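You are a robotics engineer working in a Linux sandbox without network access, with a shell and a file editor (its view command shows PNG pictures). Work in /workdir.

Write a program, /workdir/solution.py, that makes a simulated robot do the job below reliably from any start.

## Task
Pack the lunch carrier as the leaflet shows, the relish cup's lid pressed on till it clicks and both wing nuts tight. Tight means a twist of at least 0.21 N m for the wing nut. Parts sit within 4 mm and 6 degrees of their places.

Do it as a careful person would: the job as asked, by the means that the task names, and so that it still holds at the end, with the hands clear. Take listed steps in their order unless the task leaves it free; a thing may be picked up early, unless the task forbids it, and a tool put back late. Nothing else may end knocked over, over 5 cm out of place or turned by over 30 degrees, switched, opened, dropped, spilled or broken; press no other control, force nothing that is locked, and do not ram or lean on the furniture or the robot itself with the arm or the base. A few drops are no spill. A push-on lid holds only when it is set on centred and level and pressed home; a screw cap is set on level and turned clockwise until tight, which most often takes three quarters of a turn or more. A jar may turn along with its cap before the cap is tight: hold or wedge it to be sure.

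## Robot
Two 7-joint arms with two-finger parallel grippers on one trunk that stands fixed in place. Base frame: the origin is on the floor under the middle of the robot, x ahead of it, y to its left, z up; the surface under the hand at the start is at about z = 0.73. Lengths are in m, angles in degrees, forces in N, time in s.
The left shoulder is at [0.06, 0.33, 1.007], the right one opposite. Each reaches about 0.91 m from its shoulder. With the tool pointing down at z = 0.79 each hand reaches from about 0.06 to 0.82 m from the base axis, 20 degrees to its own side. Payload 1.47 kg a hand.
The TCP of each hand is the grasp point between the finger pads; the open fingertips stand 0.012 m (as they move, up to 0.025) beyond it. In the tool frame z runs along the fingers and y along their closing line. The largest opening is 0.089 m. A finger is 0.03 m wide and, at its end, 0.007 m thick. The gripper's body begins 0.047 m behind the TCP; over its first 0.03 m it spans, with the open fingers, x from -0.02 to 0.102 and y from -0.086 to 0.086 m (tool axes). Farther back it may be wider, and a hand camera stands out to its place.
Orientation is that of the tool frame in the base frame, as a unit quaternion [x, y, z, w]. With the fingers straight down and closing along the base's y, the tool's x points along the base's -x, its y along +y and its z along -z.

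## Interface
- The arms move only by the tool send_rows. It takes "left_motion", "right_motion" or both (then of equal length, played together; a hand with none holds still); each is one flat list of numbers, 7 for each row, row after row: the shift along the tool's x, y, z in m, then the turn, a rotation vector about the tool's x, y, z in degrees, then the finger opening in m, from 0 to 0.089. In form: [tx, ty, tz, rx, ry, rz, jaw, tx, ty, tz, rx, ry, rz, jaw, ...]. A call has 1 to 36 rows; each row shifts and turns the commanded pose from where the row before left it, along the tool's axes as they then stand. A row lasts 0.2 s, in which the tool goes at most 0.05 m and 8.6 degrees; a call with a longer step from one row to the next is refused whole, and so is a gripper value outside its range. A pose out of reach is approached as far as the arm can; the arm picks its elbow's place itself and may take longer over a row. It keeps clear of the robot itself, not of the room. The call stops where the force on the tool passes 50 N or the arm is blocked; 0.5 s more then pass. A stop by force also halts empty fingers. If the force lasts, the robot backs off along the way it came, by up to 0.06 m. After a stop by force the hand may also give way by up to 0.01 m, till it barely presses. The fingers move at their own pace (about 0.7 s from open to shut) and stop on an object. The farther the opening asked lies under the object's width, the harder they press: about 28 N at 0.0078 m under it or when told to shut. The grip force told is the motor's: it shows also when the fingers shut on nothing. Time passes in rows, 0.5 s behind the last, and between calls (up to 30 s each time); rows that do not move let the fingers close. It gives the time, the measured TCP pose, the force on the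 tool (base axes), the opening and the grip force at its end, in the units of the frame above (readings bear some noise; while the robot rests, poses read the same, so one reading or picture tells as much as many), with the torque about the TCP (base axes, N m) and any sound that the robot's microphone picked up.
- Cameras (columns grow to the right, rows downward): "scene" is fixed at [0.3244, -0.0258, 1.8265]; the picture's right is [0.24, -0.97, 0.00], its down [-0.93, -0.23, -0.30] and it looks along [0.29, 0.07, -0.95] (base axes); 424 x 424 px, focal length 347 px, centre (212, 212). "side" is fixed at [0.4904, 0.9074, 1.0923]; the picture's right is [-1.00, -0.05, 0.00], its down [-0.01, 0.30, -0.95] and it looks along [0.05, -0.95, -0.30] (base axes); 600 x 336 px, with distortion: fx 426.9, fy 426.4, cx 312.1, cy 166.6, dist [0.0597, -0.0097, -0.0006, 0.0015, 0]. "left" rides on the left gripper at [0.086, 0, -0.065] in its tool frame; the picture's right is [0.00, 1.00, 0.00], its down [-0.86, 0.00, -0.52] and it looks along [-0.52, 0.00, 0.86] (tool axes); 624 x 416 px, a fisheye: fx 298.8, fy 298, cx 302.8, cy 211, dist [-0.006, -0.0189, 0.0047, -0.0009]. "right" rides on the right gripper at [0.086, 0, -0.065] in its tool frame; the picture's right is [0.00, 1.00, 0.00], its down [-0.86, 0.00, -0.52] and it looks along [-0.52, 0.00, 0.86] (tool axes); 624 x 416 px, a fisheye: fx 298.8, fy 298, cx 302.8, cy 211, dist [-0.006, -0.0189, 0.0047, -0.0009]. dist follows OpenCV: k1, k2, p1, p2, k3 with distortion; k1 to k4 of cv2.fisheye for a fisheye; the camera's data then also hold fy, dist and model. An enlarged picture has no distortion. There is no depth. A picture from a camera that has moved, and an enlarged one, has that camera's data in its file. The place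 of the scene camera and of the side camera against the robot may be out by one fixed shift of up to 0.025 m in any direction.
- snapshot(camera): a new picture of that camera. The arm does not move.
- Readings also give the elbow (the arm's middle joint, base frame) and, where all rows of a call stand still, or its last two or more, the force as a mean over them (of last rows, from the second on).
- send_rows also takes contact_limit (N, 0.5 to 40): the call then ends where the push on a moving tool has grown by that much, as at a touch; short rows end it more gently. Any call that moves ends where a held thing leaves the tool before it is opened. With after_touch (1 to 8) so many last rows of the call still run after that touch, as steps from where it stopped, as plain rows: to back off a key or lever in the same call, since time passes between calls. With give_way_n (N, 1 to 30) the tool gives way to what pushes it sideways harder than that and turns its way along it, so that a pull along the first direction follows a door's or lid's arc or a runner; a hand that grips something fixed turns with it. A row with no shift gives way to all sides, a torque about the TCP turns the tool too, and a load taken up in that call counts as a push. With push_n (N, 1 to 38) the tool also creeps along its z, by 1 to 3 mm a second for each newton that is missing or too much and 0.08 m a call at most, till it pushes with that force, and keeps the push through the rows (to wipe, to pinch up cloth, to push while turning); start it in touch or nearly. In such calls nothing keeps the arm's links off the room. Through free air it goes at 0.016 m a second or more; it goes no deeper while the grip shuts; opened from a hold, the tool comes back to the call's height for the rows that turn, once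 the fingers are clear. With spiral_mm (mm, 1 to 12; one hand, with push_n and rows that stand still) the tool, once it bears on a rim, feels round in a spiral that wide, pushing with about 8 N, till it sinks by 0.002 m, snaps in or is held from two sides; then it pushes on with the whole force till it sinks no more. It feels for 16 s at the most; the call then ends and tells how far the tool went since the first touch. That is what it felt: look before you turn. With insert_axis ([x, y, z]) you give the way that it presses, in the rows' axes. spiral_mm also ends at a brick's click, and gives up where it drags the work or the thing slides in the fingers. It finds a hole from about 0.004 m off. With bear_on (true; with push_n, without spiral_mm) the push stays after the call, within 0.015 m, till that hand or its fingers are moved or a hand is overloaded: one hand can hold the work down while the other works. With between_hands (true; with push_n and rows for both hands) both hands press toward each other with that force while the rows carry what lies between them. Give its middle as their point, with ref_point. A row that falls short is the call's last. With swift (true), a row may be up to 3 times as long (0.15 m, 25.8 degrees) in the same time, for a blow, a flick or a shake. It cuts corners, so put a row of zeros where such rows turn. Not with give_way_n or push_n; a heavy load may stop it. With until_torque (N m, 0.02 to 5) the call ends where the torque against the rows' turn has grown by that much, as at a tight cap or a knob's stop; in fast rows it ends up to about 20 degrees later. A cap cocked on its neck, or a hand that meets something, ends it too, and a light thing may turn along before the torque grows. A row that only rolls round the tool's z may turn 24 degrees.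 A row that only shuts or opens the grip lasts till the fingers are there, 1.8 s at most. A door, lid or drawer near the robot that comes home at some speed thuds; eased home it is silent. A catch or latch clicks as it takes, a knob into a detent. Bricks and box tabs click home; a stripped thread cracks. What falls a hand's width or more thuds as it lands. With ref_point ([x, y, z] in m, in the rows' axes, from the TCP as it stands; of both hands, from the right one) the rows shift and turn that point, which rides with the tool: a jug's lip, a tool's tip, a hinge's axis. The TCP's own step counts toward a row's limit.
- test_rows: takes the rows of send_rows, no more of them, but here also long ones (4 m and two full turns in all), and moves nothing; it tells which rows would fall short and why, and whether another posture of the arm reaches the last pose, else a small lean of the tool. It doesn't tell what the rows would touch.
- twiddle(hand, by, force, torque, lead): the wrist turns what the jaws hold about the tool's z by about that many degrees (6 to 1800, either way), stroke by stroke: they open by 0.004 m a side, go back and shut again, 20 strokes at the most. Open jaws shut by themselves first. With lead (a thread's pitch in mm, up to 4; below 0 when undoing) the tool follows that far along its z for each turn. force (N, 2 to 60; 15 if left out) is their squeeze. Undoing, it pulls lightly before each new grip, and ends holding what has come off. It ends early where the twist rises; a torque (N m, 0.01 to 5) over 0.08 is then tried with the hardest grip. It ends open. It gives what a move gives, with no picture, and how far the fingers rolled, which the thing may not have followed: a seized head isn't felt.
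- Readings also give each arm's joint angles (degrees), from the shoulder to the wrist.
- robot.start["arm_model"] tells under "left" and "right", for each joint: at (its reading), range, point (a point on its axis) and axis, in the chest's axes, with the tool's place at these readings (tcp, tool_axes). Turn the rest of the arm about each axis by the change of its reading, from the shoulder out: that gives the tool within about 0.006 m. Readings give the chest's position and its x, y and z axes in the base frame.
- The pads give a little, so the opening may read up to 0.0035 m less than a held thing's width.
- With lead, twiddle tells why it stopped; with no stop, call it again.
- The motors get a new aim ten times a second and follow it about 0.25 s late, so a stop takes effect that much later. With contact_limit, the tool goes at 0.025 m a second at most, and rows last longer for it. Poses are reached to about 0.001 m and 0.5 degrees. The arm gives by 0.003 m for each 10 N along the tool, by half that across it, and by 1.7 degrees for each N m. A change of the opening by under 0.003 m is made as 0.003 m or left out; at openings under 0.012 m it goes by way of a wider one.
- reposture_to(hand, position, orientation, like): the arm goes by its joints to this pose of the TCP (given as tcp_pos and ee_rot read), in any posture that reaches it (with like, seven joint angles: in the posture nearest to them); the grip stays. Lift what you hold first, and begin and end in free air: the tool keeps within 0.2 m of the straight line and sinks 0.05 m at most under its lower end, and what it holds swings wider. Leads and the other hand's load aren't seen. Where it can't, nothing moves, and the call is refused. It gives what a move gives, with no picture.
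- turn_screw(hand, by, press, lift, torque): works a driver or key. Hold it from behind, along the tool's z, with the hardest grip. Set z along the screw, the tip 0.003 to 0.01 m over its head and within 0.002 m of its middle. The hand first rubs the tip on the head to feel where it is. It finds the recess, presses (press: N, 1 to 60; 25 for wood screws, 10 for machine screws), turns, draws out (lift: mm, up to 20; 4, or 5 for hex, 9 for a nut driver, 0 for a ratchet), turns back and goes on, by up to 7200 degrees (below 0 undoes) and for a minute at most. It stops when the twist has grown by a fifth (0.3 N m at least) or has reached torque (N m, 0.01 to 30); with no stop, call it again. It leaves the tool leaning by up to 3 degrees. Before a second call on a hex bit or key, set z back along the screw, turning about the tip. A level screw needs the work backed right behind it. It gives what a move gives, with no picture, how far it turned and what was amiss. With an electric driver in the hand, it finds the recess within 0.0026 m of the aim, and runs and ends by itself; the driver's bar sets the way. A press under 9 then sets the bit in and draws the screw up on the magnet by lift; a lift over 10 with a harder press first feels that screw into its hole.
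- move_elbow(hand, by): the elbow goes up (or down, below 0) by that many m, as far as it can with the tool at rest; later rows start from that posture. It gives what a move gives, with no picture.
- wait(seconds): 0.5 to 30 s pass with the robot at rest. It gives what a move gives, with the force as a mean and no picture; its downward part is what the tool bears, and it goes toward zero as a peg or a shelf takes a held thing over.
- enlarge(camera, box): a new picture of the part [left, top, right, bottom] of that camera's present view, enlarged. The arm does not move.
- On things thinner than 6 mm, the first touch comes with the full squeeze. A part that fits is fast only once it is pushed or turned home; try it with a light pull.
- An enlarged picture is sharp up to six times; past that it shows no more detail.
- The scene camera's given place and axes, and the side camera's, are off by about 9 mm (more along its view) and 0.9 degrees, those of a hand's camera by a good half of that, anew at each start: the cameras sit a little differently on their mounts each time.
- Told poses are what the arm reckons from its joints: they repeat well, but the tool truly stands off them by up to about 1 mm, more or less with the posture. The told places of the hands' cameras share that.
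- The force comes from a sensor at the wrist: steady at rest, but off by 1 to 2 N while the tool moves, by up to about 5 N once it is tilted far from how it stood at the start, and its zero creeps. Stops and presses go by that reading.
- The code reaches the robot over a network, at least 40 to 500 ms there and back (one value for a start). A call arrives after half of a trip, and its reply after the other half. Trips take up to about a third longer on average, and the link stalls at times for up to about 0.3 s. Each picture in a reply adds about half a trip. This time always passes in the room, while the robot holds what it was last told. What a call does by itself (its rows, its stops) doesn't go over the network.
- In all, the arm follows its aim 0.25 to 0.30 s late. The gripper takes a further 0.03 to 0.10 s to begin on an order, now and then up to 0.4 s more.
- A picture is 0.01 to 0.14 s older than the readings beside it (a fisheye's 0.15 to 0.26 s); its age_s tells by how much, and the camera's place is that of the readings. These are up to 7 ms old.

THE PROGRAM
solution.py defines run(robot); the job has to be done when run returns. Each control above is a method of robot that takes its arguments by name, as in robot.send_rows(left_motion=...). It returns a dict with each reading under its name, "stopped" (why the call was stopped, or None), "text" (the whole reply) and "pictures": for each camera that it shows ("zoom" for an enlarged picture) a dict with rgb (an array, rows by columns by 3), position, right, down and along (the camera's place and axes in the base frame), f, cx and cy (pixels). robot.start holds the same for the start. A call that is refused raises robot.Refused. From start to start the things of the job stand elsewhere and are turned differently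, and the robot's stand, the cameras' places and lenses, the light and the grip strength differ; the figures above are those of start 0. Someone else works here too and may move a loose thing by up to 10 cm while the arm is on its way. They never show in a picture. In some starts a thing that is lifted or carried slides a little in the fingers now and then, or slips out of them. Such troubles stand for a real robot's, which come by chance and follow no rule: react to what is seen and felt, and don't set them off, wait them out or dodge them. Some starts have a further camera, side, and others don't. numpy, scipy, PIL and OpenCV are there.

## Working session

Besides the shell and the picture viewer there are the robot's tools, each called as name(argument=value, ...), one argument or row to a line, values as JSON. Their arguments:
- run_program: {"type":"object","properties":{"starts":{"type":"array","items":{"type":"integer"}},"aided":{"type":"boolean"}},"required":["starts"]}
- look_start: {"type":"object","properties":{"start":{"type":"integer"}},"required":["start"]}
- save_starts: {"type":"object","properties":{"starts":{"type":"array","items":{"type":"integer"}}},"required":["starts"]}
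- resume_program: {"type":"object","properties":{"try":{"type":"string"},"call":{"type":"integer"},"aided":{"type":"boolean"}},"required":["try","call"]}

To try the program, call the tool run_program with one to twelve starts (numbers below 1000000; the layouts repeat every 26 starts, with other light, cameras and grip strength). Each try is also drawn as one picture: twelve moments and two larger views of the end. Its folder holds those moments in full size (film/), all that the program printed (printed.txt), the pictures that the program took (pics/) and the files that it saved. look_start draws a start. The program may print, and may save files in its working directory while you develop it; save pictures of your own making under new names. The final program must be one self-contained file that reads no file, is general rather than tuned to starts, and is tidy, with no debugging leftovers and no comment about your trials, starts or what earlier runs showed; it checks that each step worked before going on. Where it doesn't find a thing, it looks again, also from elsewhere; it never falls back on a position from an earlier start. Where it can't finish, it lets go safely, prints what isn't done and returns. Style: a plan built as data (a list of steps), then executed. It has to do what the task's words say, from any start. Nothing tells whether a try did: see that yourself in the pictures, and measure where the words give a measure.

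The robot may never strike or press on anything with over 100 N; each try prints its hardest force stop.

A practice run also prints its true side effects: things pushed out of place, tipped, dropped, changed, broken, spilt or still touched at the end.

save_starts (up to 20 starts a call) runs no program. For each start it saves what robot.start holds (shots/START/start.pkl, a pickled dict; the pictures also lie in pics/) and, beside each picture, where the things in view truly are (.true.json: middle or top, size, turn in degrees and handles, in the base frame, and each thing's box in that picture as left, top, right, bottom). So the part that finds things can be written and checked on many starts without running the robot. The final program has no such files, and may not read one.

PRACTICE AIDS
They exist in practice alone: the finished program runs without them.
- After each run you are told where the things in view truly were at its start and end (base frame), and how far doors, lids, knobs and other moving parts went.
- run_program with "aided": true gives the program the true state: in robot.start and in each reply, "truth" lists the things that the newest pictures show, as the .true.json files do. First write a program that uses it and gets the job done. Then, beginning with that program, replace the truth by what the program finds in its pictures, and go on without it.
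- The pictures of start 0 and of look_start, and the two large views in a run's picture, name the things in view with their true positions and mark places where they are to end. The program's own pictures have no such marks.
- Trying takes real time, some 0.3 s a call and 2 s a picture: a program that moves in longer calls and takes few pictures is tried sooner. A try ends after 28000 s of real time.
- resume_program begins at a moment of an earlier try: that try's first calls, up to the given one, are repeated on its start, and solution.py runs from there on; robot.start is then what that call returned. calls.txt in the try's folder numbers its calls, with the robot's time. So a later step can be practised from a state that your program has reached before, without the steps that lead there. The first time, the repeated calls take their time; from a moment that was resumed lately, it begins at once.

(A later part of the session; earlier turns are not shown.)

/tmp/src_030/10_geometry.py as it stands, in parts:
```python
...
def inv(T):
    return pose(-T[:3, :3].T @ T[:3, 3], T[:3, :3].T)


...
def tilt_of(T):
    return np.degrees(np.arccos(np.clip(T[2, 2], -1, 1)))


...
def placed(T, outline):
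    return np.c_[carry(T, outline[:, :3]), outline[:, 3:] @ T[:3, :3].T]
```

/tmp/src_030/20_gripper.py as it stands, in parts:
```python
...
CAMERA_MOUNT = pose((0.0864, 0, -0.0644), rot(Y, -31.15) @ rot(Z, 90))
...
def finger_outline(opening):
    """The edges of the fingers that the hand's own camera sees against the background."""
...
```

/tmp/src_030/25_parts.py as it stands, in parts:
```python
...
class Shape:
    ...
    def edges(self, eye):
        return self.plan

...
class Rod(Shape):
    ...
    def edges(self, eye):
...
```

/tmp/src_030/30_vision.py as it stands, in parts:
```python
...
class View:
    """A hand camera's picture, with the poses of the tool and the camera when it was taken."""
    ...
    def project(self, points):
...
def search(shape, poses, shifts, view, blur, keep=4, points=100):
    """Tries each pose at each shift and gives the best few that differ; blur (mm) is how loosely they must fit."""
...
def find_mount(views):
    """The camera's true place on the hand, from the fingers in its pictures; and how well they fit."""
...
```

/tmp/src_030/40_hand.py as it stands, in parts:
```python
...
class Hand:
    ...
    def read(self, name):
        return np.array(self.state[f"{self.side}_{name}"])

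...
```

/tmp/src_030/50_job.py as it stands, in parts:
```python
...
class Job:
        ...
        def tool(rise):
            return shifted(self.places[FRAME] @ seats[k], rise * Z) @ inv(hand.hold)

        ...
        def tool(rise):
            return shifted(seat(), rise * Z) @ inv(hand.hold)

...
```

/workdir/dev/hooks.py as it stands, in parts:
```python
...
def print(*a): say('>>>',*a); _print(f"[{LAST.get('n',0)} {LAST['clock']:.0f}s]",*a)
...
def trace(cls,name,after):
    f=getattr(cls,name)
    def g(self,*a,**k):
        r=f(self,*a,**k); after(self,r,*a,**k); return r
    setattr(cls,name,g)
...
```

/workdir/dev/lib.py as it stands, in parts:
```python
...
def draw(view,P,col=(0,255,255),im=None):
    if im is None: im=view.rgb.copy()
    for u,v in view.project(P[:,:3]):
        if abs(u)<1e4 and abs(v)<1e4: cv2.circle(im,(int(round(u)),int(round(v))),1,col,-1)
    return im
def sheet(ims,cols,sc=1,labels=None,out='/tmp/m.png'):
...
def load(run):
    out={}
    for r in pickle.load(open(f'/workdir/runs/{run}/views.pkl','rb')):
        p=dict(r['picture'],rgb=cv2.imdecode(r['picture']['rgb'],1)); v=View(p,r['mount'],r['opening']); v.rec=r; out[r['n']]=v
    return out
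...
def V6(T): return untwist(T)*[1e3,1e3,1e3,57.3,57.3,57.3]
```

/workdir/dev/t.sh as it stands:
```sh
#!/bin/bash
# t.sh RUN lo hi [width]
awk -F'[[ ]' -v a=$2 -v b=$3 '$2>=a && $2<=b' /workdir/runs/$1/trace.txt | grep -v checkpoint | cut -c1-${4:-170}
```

```bash
cd /workdir && dev/t.sh 030_start106 895 932 170 | grep -v "lined\|feel True" | head -30; awk '$1>=905 && $1<=927' runs/030_start106/log.txt | sed 's/tcp=.*for=/for=/; s/joi=.*//' | cut -c1-150; echo;  awk '$1>=990 && $1<=1016' runs/030_start106/log.txt | sed 's/tcp=.*for=/for=/; s/joi=.*//' | cut -c1-150
```

```text
[897 1621s] rolled 4 True r [534.2  31.9 954.4] y133.8 t179.8 lag [-1.5 -0.4 -0.3] F [ 0.3 -2.3  2. ] M [0.2  0.09 0.44] jaw 4.4 26.2
[900 1625s] rolled 4 True r [534.2  32.3 954.5] y129.8 t179.5 lag [-1.2 -0.1 -0.4] F [-1.6 -4.1  2.5] M [0.13 0.12 0.48] jaw 4.4 26.4
[903 1629s] rolled 4 True r [534.2  32.4 954.5] y126.0 t179.5 lag [-1.2  0.1 -0.4] F [-1.8 -3.5  2.5] M [0.12 0.16 0.5 ] jaw 4.7 25.8
[907 1634s] rolled 4 True r [534.   32.4 954.5] y122.1 t179.6 lag [-1.  -0.  -0.4] F [-2.1 -3.9  2.5] M [0.11 0.15 0.66] jaw 4.7 26.1
[912 1641s] rolled 4 True r [534.   32.4 954.5] y118.3 t179.5 lag [-1.   0.  -0.4] F [-1.  -2.6  1.6] M [0.21 0.09 0.58] jaw 4.7 26.3
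[916 1646s] rolled 4 True r [533.7  32.5 954.5] y114.4 t179.6 lag [-0.8 -0.1 -0.4] F [-1.8 -4.3  2.6] M [0.15 0.16 0.65] jaw 5.2 26.5
[921 1653s] rolled 4 True r [533.6  32.5 954.4] y110.2 t179.6 lag [-0.8 -0.2 -0.3] F [-0.8 -2.2  1.7] M [0.14 0.14 0.69] jaw 5.7 26.4
[932 1676s] follow handle [544.6 106.5 884.5] y83.0 t1.1 q0.52 frame [544.1 105.9 731. ] y83.0 t0.0
905 1631.6 wait r rows0 {'seconds': 0.5} for=[-2.0, -3.1, 2.4] wri=[0.1, 0.14, 0.29] ope=0.0044 gra=26.1 
906 1632.9 wait r rows0 {'seconds': 0.5} for=[-2.0, -3.2, 2.4] wri=[0.09, 0.12, 0.24] ope=0.0044 gra=25.9 
907 1634.3 send_rows r rows2 {} for=[-2.1, -3.9, 2.5] wri=[0.11, 0.15, 0.66] ope=0.0047 gra=26.1 
908 1635.7 wait r rows0 {'seconds': 0.5} for=[-2.7, -3.5, 2.2] wri=[0.11, 0.1, 0.47] ope=0.0044 gra=26.4 
909 1637.1 wait r rows0 {'seconds': 0.5} for=[-2.6, -3.7, 2.5] wri=[0.14, 0.14, 0.38] ope=0.0044 gra=25.5 
910 1638.4 wait r rows0 {'seconds': 0.5} for=[-2.8, -3.4, 2.4] wri=[0.12, 0.11, 0.32] ope=0.0044 gra=26.0 
911 1639.8 wait r rows0 {'seconds': 0.5} for=[-2.5, -3.1, 2.3] wri=[0.11, 0.12, 0.24] ope=0.0044 gra=26.2 
912 1641.1 send_rows r rows2 {} for=[-1.0, -2.6, 1.6] wri=[0.21, 0.09, 0.58] ope=0.0047 gra=26.3 
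913 1642.5 wait r rows0 {'seconds': 0.5} for=[-1.4, -2.6, 1.7] wri=[0.22, 0.08, 0.47] ope=0.0047 gra=25.8 
914 1643.9 wait r rows0 {'seconds': 0.5} for=[-1.5, -2.3, 1.6] wri=[0.18, 0.07, 0.39] ope=0.0044 gra=26.2 
915 1645.2 wait r rows0 {'seconds': 0.5} for=[-1.5, -2.3, 1.7] wri=[0.2, 0.09, 0.34] ope=0.0044 gra=25.8 
916 1646.5 send_rows r rows2 {} for=[-1.8, -4.3, 2.6] wri=[0.15, 0.16, 0.65] ope=0.0052 gra=26.5 
917 1647.9 wait r rows0 {'seconds': 0.5} for=[-2.1, -4.2, 2.5] wri=[0.16, 0.17, 0.58] ope=0.0047 gra=26.4 
918 1649.3 wait r rows0 {'seconds': 0.5} for=[-2.3, -4.2, 2.6] wri=[0.17, 0.16, 0.46] ope=0.0044 gra=25.8 
919 1650.6 wait r rows0 {'seconds': 0.5} for=[-2.3, -3.8, 2.6] wri=[0.13, 0.15, 0.38] ope=0.0044 gra=26.5 
920 1652.0 wait r rows0 {'seconds': 0.5} for=[-2.4, -3.9, 2.7] wri=[0.14, 0.15, 0.31] ope=0.0044 gra=26.8 
921 1653.4 send_rows r rows2 {} for=[-0.8, -2.2, 1.7] wri=[0.14, 0.14, 0.69] ope=0.0057 gra=26.4 
922 1654.7 wait r rows0 {'seconds': 0.5} for=[-0.9, -2.0, 1.7] wri=[0.16, 0.18, 0.65] ope=0.0052 gra=26.4 
923 1656.1 wait r rows0 {'seconds': 0.5} for=[-1.2, -2.1, 1.8] wri=[0.14, 0.15, 0.6] ope=0.0047 gra=25.9 
924 1657.4 send_rows r rows1 {} for=[0.5, -1.2, -1.4] wri=[0.17, 0.07, 0.02] ope=0.0161 gra=0.2 
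925 1658.9 send_rows r rows3 {} for=[0.7, -1.0, -1.2] wri=[0.14, 0.09, 0.01] ope=0.0161 gra=0.0 
926 1662.4 send_rows l rows13 {} for=[-1.3, 0.1, 0.2] wri=[0.0, -0.06, 0.14] ope=0.0 gra=21.0 
927 1667.1 send_rows l rows19 {} for=[-0.2, -0.7, -0.3] wri=[0.08, -0.04, 0.0] ope=0.0 gra=20.9 

990 1772.0 wait l rows0 {'seconds': 0.5} for=[-1.2, 0.3, 3.1] wri=[0.0, -0.02, 0.14] ope=0.0039 gra=25.9 
991 1773.3 send_rows l rows2 {} for=[0.2, -0.6, 2.3] wri=[0.07, -0.13, 0.35] ope=0.0044 gra=26.3 
992 1774.7 wait l rows0 {'seconds': 0.5} for=[0.9, -0.4, 2.2] wri=[0.03, -0.08, 0.22] ope=0.0044 gra=25.7 
993 1776.0 wait l rows0 {'seconds': 0.5} for=[0.8, -0.2, 2.1] wri=[0.06, -0.13, 0.15] ope=0.0039 gra=26.2 
994 1777.4 wait l rows0 {'seconds': 0.5} for=[0.9, -0.1, 2.0] wri=[0.0, -0.1, 0.14] ope=0.0039 gra=26.2 
995 1778.7 send_rows l rows2 {} for=[0.7, -0.4, 2.1] wri=[0.03, -0.09, 0.33] ope=0.0044 gra=26.3 
996 1780.0 send_rows l rows2 {} for=[0.7, -0.6, 2.1] wri=[0.03, -0.06, 0.42] ope=0.0044 gra=26.4 
997 1781.4 wait l rows0 {'seconds': 0.5} for=[1.0, -0.2, 2.2] wri=[0.01, -0.06, 0.24] ope=0.0044 gra=25.7 
998 1782.8 wait l rows0 {'seconds': 0.5} for=[1.1, -0.1, 2.2] wri=[0.0, -0.04, 0.19] ope=0.0044 gra=25.7 
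999 1784.1 send_rows l rows2 {} for=[0.9, -0.4, 2.0] wri=[0.04, -0.09, 0.39] ope=0.0044 gra=26.2 
1000 1785.4 wait l rows0 {'seconds': 0.5} for=[0.8, -0.2, 2.4] wri=[0.01, -0.03, 0.27] ope=0.0044 gra=26.1 
1001 1786.8 wait l rows0 {'seconds': 0.5} for=[0.6, -0.2, 2.4] wri=[0.03, -0.08, 0.21] ope=0.0044 gra=26.2 
1002 1788.2 wait l rows0 {'seconds': 0.5} for=[0.9, -0.1, 2.0] wri=[0.04, -0.13, 0.17] ope=0.0039 gra=25.8 
1003 1789.5 send_rows l rows2 {} for=[0.6, -0.7, 2.5] wri=[0.05, -0.11, 0.42] ope=0.0044 gra=26.2 
1004 1790.8 wait l rows0 {'seconds': 0.5} for=[0.8, -0.4, 1.6] wri=[0.11, -0.21, 0.29] ope=0.0044 gra=26.6 
1005 1792.2 wait l rows0 {'seconds': 0.5} for=[0.5, -0.4, 1.7] wri=[0.11, -0.24, 0.22] ope=0.0044 gra=26.0 
1006 1793.7 send_rows l rows2 {} for=[1.1, -1.1, 2.0] wri=[0.1, -0.22, 0.46] ope=0.0044 gra=25.8 
1007 1795.0 wait l rows0 {'seconds': 0.5} for=[1.1, -0.7, 2.0] wri=[0.09, -0.18, 0.32] ope=0.0044 gra=26.2 
1008 1796.5 wait l rows0 {'seconds': 0.5} for=[1.1, -0.5, 2.1] wri=[0.06, -0.19, 0.24] ope=0.0044 gra=25.7 
1009 1797.8 wait l rows0 {'seconds': 0.5} for=[1.2, -0.5, 1.9] wri=[0.08, -0.19, 0.2] ope=0.0039 gra=26.5 
1010 1799.1 send_rows l rows2 {} for=[0.9, -0.7, 2.1] wri=[-0.01, -0.07, 0.47] ope=0.0044 gra=25.9 
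1011 1800.5 wait l rows0 {'seconds': 0.5} for=[0.8, -0.4, 2.6] wri=[-0.03, 0.0, 0.38] ope=0.0044 gra=26.3 
1012 1801.8 wait l rows0 {'seconds': 0.5} for=[1.1, -0.4, 2.3] wri=[0.04, -0.11, 0.3] ope=0.0044 gra=25.6 
1013 1803.1 send_rows l rows2 {} for=[0.8, -0.7, 2.3] wri=[0.01, -0.06, 0.55] ope=0.0047 gra=26.5 
1014 1804.5 wait l rows0 {'seconds': 0.5} for=[1.0, -0.5, 2.2] wri=[0.01, -0.07, 0.41] ope=0.0044 gra=26.2 
1015 1805.8 wait l rows0 {'seconds': 0.5} for=[0.9, -0.2, 2.3] wri=[0.0, -0.06, 0.31] ope=0.0044 gra=26.2 
1016 1807.2 wait l rows0 {'seconds': 0.5} for=[1.9, -0.4, 1.9] wri=[0.02, -0.04, 0.25] ope=0.0044 gra=26.3 
```

```bash
cd /workdir && for r in runs/030_start1* runs/029_start1*; do echo -n "$(basename $r): "; for p in "relish cup lid" "relish cup \[" "pan lid" "handle" "red pan"; do grep "sight $p" $r/trace.txt | head -2 | sed 's/.*\[\(.*\)\] y.*q/\1 /' | awk '{printf "%s(%s) ",$3,$4}'; echo -n "| "; done; echo; done; cat dev/fith2.py | head -60
```

```text
030_start106: 737.5(0.82) 737.7(0.78) | 737.5(0.96) 737.8(0.93) | 737.8(0.93) 737.8(0.92) | 738.(0.73) 737.8(0.75) | 739.1(0.88) 739.(0.89) | 
030_start107: 737.7(0.80) 737.7(0.80) | 737.8(0.95) 738.1(0.90) | 738.3(0.94) 738.2(0.92) | 736.7(0.85) 737.(0.83) | 739.(0.89) 738.9(0.88) | 
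030_start108: 737.1(0.83) 737.6(0.81) | 737.5(0.96) 737.7(0.91) | 737.7(0.97) 737.7(0.96) | 737.3(0.84) 737.4(0.84) | 739.2(0.90) 739.3(0.90) | 
030_start109: 737.2(0.80) 737.4(0.79) | 737.7(0.95) 737.7(0.92) | 737.3(0.93) 737.5(0.91) | 737.9(0.86) 738.1(0.83) | 740.(0.87) 740.(0.90) | 
030_start110: 737.4(0.87) 737.2(0.86) | 737.7(0.96) 737.6(0.95) | 737.8(0.96) 737.6(0.95) | 737.1(0.78) 736.2(0.78) | 738.9(0.86) 738.5(0.88) | 
030_start111: 734.4(0.82) 734.7(0.85) | 734.7(0.96) 734.8(0.93) | | | 739.(0.85) 739.4(0.88) | 
030_start112: 736.1(0.83) 736.6(0.76) | 736.4(0.94) 736.5(0.91) | 736.8(0.94) 736.4(0.92) | 737.7(0.83) 737.8(0.80) | 739.7(0.88) 739.8(0.89) | 
030_start113: 734.8(0.81) 734.8(0.81) | 735.(0.96) 735.(0.91) | 735.1(0.95) 735.3(0.94) | 737.4(0.86) 737.3(0.85) | 736.8(0.88) 736.8(0.89) | 
030_start114: 736.9(0.82) 737.2(0.82) | 737.4(0.95) 737.3(0.92) | 737.7(0.96) 737.2(0.96) | 736.7(0.83) 737.5(0.83) | 739.(0.86) 739.(0.90) | 
030_start115: 736.8(0.83) 736.7(0.82) | 736.7(0.96) 736.9(0.93) | 737.(0.94) 737.(0.92) | 733.4(0.86) 733.4(0.84) | 739.6(0.88) 739.8(0.88) | 
030_start116: 736.7(0.85) 736.6(0.82) | 736.7(0.96) 736.9(0.92) | 737.3(0.96) 737.2(0.94) | 736.7(0.87) 736.8(0.85) | 738.(0.88) 738.2(0.92) | 
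030_start117: 737.(0.79) 736.5(0.80) | 737.3(0.95) 736.9(0.92) | 737.1(0.94) 737.6(0.92) | 735.4(0.84) 736.2(0.86) | 738.5(0.87) 738.6(0.90) | 
029_start100: 737.1(0.85) 737.4(0.86) | 737.4(0.96) 737.4(0.92) | 737.7(0.95) 737.9(0.94) | 737.7(0.86) 737.7(0.84) | 739.1(0.88) 739.1(0.89) | 
029_start101: 736.9(0.83) 737.2(0.84) | 737.6(0.95) 737.4(0.91) | 737.3(0.96) 737.3(0.94) | 736.7(0.81) 736.7(0.83) | 738.6(0.87) 738.6(0.88) | 
029_start102: 736.5(0.79) 736.3(0.79) | 736.8(0.97) 736.6(0.94) | 736.7(0.95) 736.9(0.94) | 736.2(0.87) 736.8(0.80) | 738.6(0.87) 738.6(0.89) | 
029_start103: 736.6(0.85) 736.6(0.84) | 736.7(0.97) 736.4(0.94) | 737.(0.95) 736.8(0.94) | 736.4(0.84) 736.7(0.82) | 737.8(0.89) 737.9(0.88) | 
029_start104: 737.(0.80) 737.1(0.77) | 737.(0.97) 737.3(0.96) | 737.5(0.96) 737.3(0.95) | 737.5(0.82) 737.5(0.80) | 739.5(0.86) 739.6(0.89) | 
029_start105: 737.2(0.85) 737.4(0.80) | 738.2(0.96) 737.7(0.91) | 738.2(0.95) 738.2(0.93) | 737.6(0.73) 737.8(0.72) | 739.(0.87) 739.(0.92) | 
exec(open('/workdir/dev/lib.py').read())
V=pickle.load(open('/tmp/hv.pkl','rb')); W=[]
for a,n,r,T in V:
    v=View(dict(r['picture'],rgb=cv2.imdecode(r['picture']['rgb'],1)),r['mount'],r['opening']); v.rec=r; W.append((a,n,v,T))
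first={}
for WOOD_END,WOOD_R in ((21,6.3),(21.4,6.3),(21.2,6.6),(21.6,6.0)):
    print(WOOD_END,WOOD_R); ims=[]
    for a,n,v,T in W:
        inhand=v.opening<.02
        if inhand: first.setdefault(a,v.rec['hold']); g=v.tool@first[a]
        else: g=level((*carry(T,35*MM*Z)[:2],.738 if T[2,3]<.8 else .8853),yaw_of(T))
        q,F=near_fit(HANDLE,g,v,3); d=V6(inv(g)@F); d[:3]=(carry(inv(g)@F,35*MM*Z)-35*MM*Z)*1000
        print('  ',a,n,'H' if inhand else ' ',f'{q:.2f}',d.round(1)); ims.append(draw(v,placed(F,seen_outline(HANDLE,F,v))))
    if WOOD_END==21.4: sheet(ims[5:11],3,.95)
```

```bash
cd /workdir && cat > dev/zb.py <<'E'
exec(open('/workdir/dev/lib.py').read())
import re
for run in sorted(glob.glob('runs/030_start1*')+glob.glob('runs/029_start1*')):
    R=pickle.load(open(run+'/views.pkl','rb')); out=[]
    for side in('left','right'):
        rs=[r for r in R if r['side']==side]; m=rs[-1]['mount']
        zs=[T[2,3]*1000-738 for r in rs if r['picture'].get('model')!='fisheye' and r['hold'] is None or 1 for n,(q,T,_) in r['fits'].items() if q>.8 and 0.73<T[2,3]<.745 and tilt_of(T)<1.5 and 'pan' in n and 'lid' not in n and r['picture'].get('model')!='fisheye']
        out.append(f"{side[0]} open {rs[0]['opening']*1000:.1f} mount {V6(inv(CAMERA_MOUNT)@m).round(1)} panz {np.median(zs):+.1f}")
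    print(run[-3:],' | '.join(out))
E
python dev/zb.py
python - <<'E'
import glob,re,numpy as np
seat={'blue':736,'yellow':774,'green':812,'red':850,'handle':884}
for k in seat:
    T=[];S=[]
    for f in sorted(glob.glob('/workdir/runs/030_start1*/trace.txt')+glob.glob('/workdir/runs/029_start1*/trace.txt')):
        L=open(f).read().split('\n')
        for i,l in enumerate(L):
            m=re.search(r'sight %s[a-z ]* \[(.*?)\]'%k,l)
            if m and 'feel False load' in L[i-1]:
                S.append(float(m.group(1).split()[2])-seat[k]); T.append(float(re.search(r'load \[(.*?)\]',L[i-1]).group(1).split()[2])-seat[k])
    print(k,'touch',np.round(T,1),np.median(T),'\n   sight',np.round(S,1),np.median(S))
E
```

```text
100 l open 50.1 mount [-6.7 -3.2 -5.9  0.2  0.2 -0.3] panz +1.1 | r open 50.1 mount [-3.1  0.1 -1.1  0.5 -0.3 -0.1] panz +1.7
101 l open 50.0 mount [ 3.9 -2.6 -6.3 -0.1  0.1 -0.2] panz +0.6 | r open 50.0 mount [ 0.9  2.1  3.1  0.8 -0.4  0.1] panz +1.0
102 l open 50.0 mount [-5.   0.8  3.7  0.2  0.2 -0.3] panz +0.1 | r open 50.0 mount [-1.4  1.7 -0.3  0.2  0.3 -0.2] panz +0.6
103 l open 50.0 mount [ 0.7  3.5 -1.9  0.3 -0.2  0.5] panz -0.1 | r open 50.0 mount [ 1.7  3.9 -6.4  0.4 -0.2 -0.2] panz +0.7
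104 l open 50.0 mount [-0.1 -1.9  4.5  0.2 -0.4 -0.5] panz +0.3 | r open 50.0 mount [ 5.2 -2.8 -0.9  0.2  0.2  0.4] panz +1.5
105 l open 50.0 mount [ 5.6  0.2 11.2 -0.4  0.4 -0.4] panz +1.0 | r open 50.0 mount [ -0.   -4.3 -11.9   0.1  -0.5   0.2] panz +nan
106 l open 49.9 mount [ 3.9 -1.5  9.5 -0.   0.4 -0.2] panz +1.0 | r open 49.9 mount [-4.5  3.2 -4.5  0.1  0.3 -0.3] panz +1.8
107 l open 49.9 mount [ 1.  -0.9 -0.9 -0.3  0.4 -0. ] panz +0.9 | r open 49.9 mount [-0.6 -4.8  2.6  0.  -0.6  0.1] panz +1.0
108 l open 49.9 mount [-3.4 -1.4 -6.  -0.2  0.2 -0.2] panz +0.6 | r open 49.9 mount [-0.7 -0.5 -5.4  0.2 -0.6 -0.1] panz +1.3
109 l open 49.9 mount [-3.5 -4.  -5.7 -0.2  0.3 -0.1] panz +0.3 | r open 49.9 mount [ 0.1  5.3  8.5  0.2 -0.7 -0.8] panz +1.9
110 l open 50.0 mount [-0.7  1.1 -2.8 -0.1  0.1  0.1] panz +0.7 | r open 50.0 mount [-3.6 -3.4 -3.8  0.  -0.1  0.3] panz +0.4
111 l open 50.0 mount [ 1.  -0.9 -2.7  0.5 -0.3 -0.5] panz -2.5 | r open 50.0 mount [-0.9 -0.6 -0.7  0.4  0.1 -0. ] panz +1.3
112 l open 50.1 mount [  4.6   7.3 -10.7   0.2   0.4  -0. ] panz -0.2 | r open 50.1 mount [-3.5 -2.2 -7.7  0.3  0.1  0.1] panz +1.8
113 l open 50.0 mount [ 1.2  4.1  0.6  0.3 -0.2  0.5] panz -1.3 | r open 50.0 mount [-1.2  1.9  6.5  0.4 -0.5  0.2] panz +1.6
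114 l open 49.9 mount [5.7 4.9 7.  0.3 0.5 0.3] panz +0.6 | r open 49.9 mount [ 0.1 -0.5 -4.8 -0.1 -0.9  0.6] panz +1.0
115 l open 49.9 mount [ 3.2 -0.9  4.9  0.5 -0.2 -0.1] panz +0.4 | r open 49.9 mount [-0.7 -4.2  3.8  0.  -0.2  0.3] panz +1.7
116 l open 49.9 mount [ 0.1 -0.9 -1.4 -0.  -0.5  0.1] panz +0.1 | r open 49.9 mount [-3.   2.8 -6.   0.4  0.2  0.5] panz +1.1
117 l open 49.9 mount [-1.9  3.7  3.1  0.1 -0.2  0.4] panz +0.6 | r open 49.9 mount [ 1.1 -3.7 -4.4  0.2 -0.2 -0.3] panz +0.6
blue touch [ 1.3  0.8  0.8  0.7  1.4  0.4  2.   1.2  1.8  2.   3.  -2.4  1.6  1.1
  1.7  1.   0.8  0.9] 1.150000000000034 
   sight [ 1.8  0.8  0.8  0.8  1.3  0.8  1.9  1.1  1.3  2.   0.8 -1.9  1.8  1.3
  1.3  1.4  0.9  0. ] 1.1999999999999886
yellow touch [ 0.9  0.6 -0.4  0.2  1.4  1.4  0.7  0.9  1.1  1.  -2.1 -0.9 -1.7  0.8
  0.1 -0.3  0.7] 0.7000000000000455 
   sight [ 1.3  0.3  0.2  0.2  0.7  0.8  0.8  0.7  0.5  0.4 -2.  -0.5 -2.1  0.6
  0.1  0.1  0.4] 0.39999999999997726
green touch [ 0.5  1.5  0.   1.   1.6  0.5  1.4  1.3  1.3  2.1  0.8  1.5  1.6 -1.8
  1.2  1.6  1.1  0.3] 1.25 
   sight [ 1.   0.8 -0.3  0.   1.4  1.   1.3  1.   1.2  1.9  2.2  1.   1.9 -1.2
  1.2  1.7  1.   0.5] 1.0
red touch [ 1.   1.   0.1  0.1  1.4  0.6  1.4  1.2  1.3  1.9  2.   0.9  2.5 -1.8
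  0.7  1.8  0.5  0.5] 1.0 
   sight [ 0.7  0.7  0.7  0.2  1.6  0.7  1.1  1.3  1.3  1.5  2.5  1.4  1.7 -1.6
  1.2  1.8  0.2  0.5] 1.150000000000034
handle touch [ 0.8 -0.4  1.4  1.8  0.5  1.   0.7  1.1  0.9  1.5  1.4  0.8  0.6  0.3
  1.1  0.5  1.3] 0.8999999999999773 
   sight [ 0.6 -0.3  1.2  1.4  0.2  0.5 -0.1  0.8  2.   0.5  0.5  1.   0.6  0.
  0.8  0.5  1.2] 0.6000000000000227
numpy/_core/fromnumeric.py:3860: RuntimeWarning: Mean of empty slice.
  return _methods._mean(a, axis=axis, dtype=dtype,
numpy/_core/_methods.py:144: RuntimeWarning: invalid value encountered in scalar divide
  ret = ret.dtype.type(ret / rcount)
```

```bash
cd /workdir && cat > dev/cal.py <<'E'
exec(open('/workdir/dev/lib.py').read())
ims=[]
for run in ('030_start111','030_start113','030_start110'):
    R=pickle.load(open(f'runs/{run}/views.pkl','rb')); r=R[0]
    v=View(dict(r['picture'],rgb=cv2.imdecode(r['picture']['rgb'],1)),CAMERA_MOUNT,r['opening'])
    m,q=find_mount([v]); v.camera=v.tool@m
    o=placed(v.tool,finger_outline(v.opening)); px,n,f=v.edges(o,2); res=((v.project(o[:,:3])-px)*n).sum(1)
    print(run,q,V6(inv(CAMERA_MOUNT)@m))
    k=0
    for side in range(2):
        s=''
        for cnt in (16,4,6,10,12,4):
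            s+=f' {np.mean(res[k:k+cnt][f[k:k+cnt]]) if f[k:k+cnt].any() else 9:+.2f}({f[k:k+cnt].sum()})'; k+=cnt
        print('   ',s)
    im=np.clip(255*(v.rgb/255.)**.5,0,255).astype(np.uint8); ims.append(draw(v,o,im=im))
sheet(ims,3,.9)
E
python dev/cal.py
```

```text
030_start111 1.0 [ 0.97 -0.87 -2.71  0.55 -0.32 -0.49]
     -0.17(16) +0.01(4) -0.09(6) +0.11(10) +0.17(12) -0.49(4)
     +0.55(16) +0.17(4) -0.30(6) -0.01(10) -0.18(12) -0.52(4)
030_start113 0.9326923076923077 [ 1.23  4.13  0.6   0.28 -0.17  0.47]
     -0.25(16) -0.06(4) -0.10(6) +0.07(10) +0.19(12) -0.95(4)
     +0.60(16) -0.29(4) -0.39(6) -0.04(10) -0.19(12) -0.11(4)
030_start110 0.9903846153846154 [-0.65  1.07 -2.81 -0.12  0.15  0.14]
     -0.19(16) +0.01(4) -0.06(6) +0.07(10) +0.10(12) -0.66(4)
     +0.55(16) -0.23(4) -0.50(6) -0.05(10) -0.14(12) -0.08(4)
```

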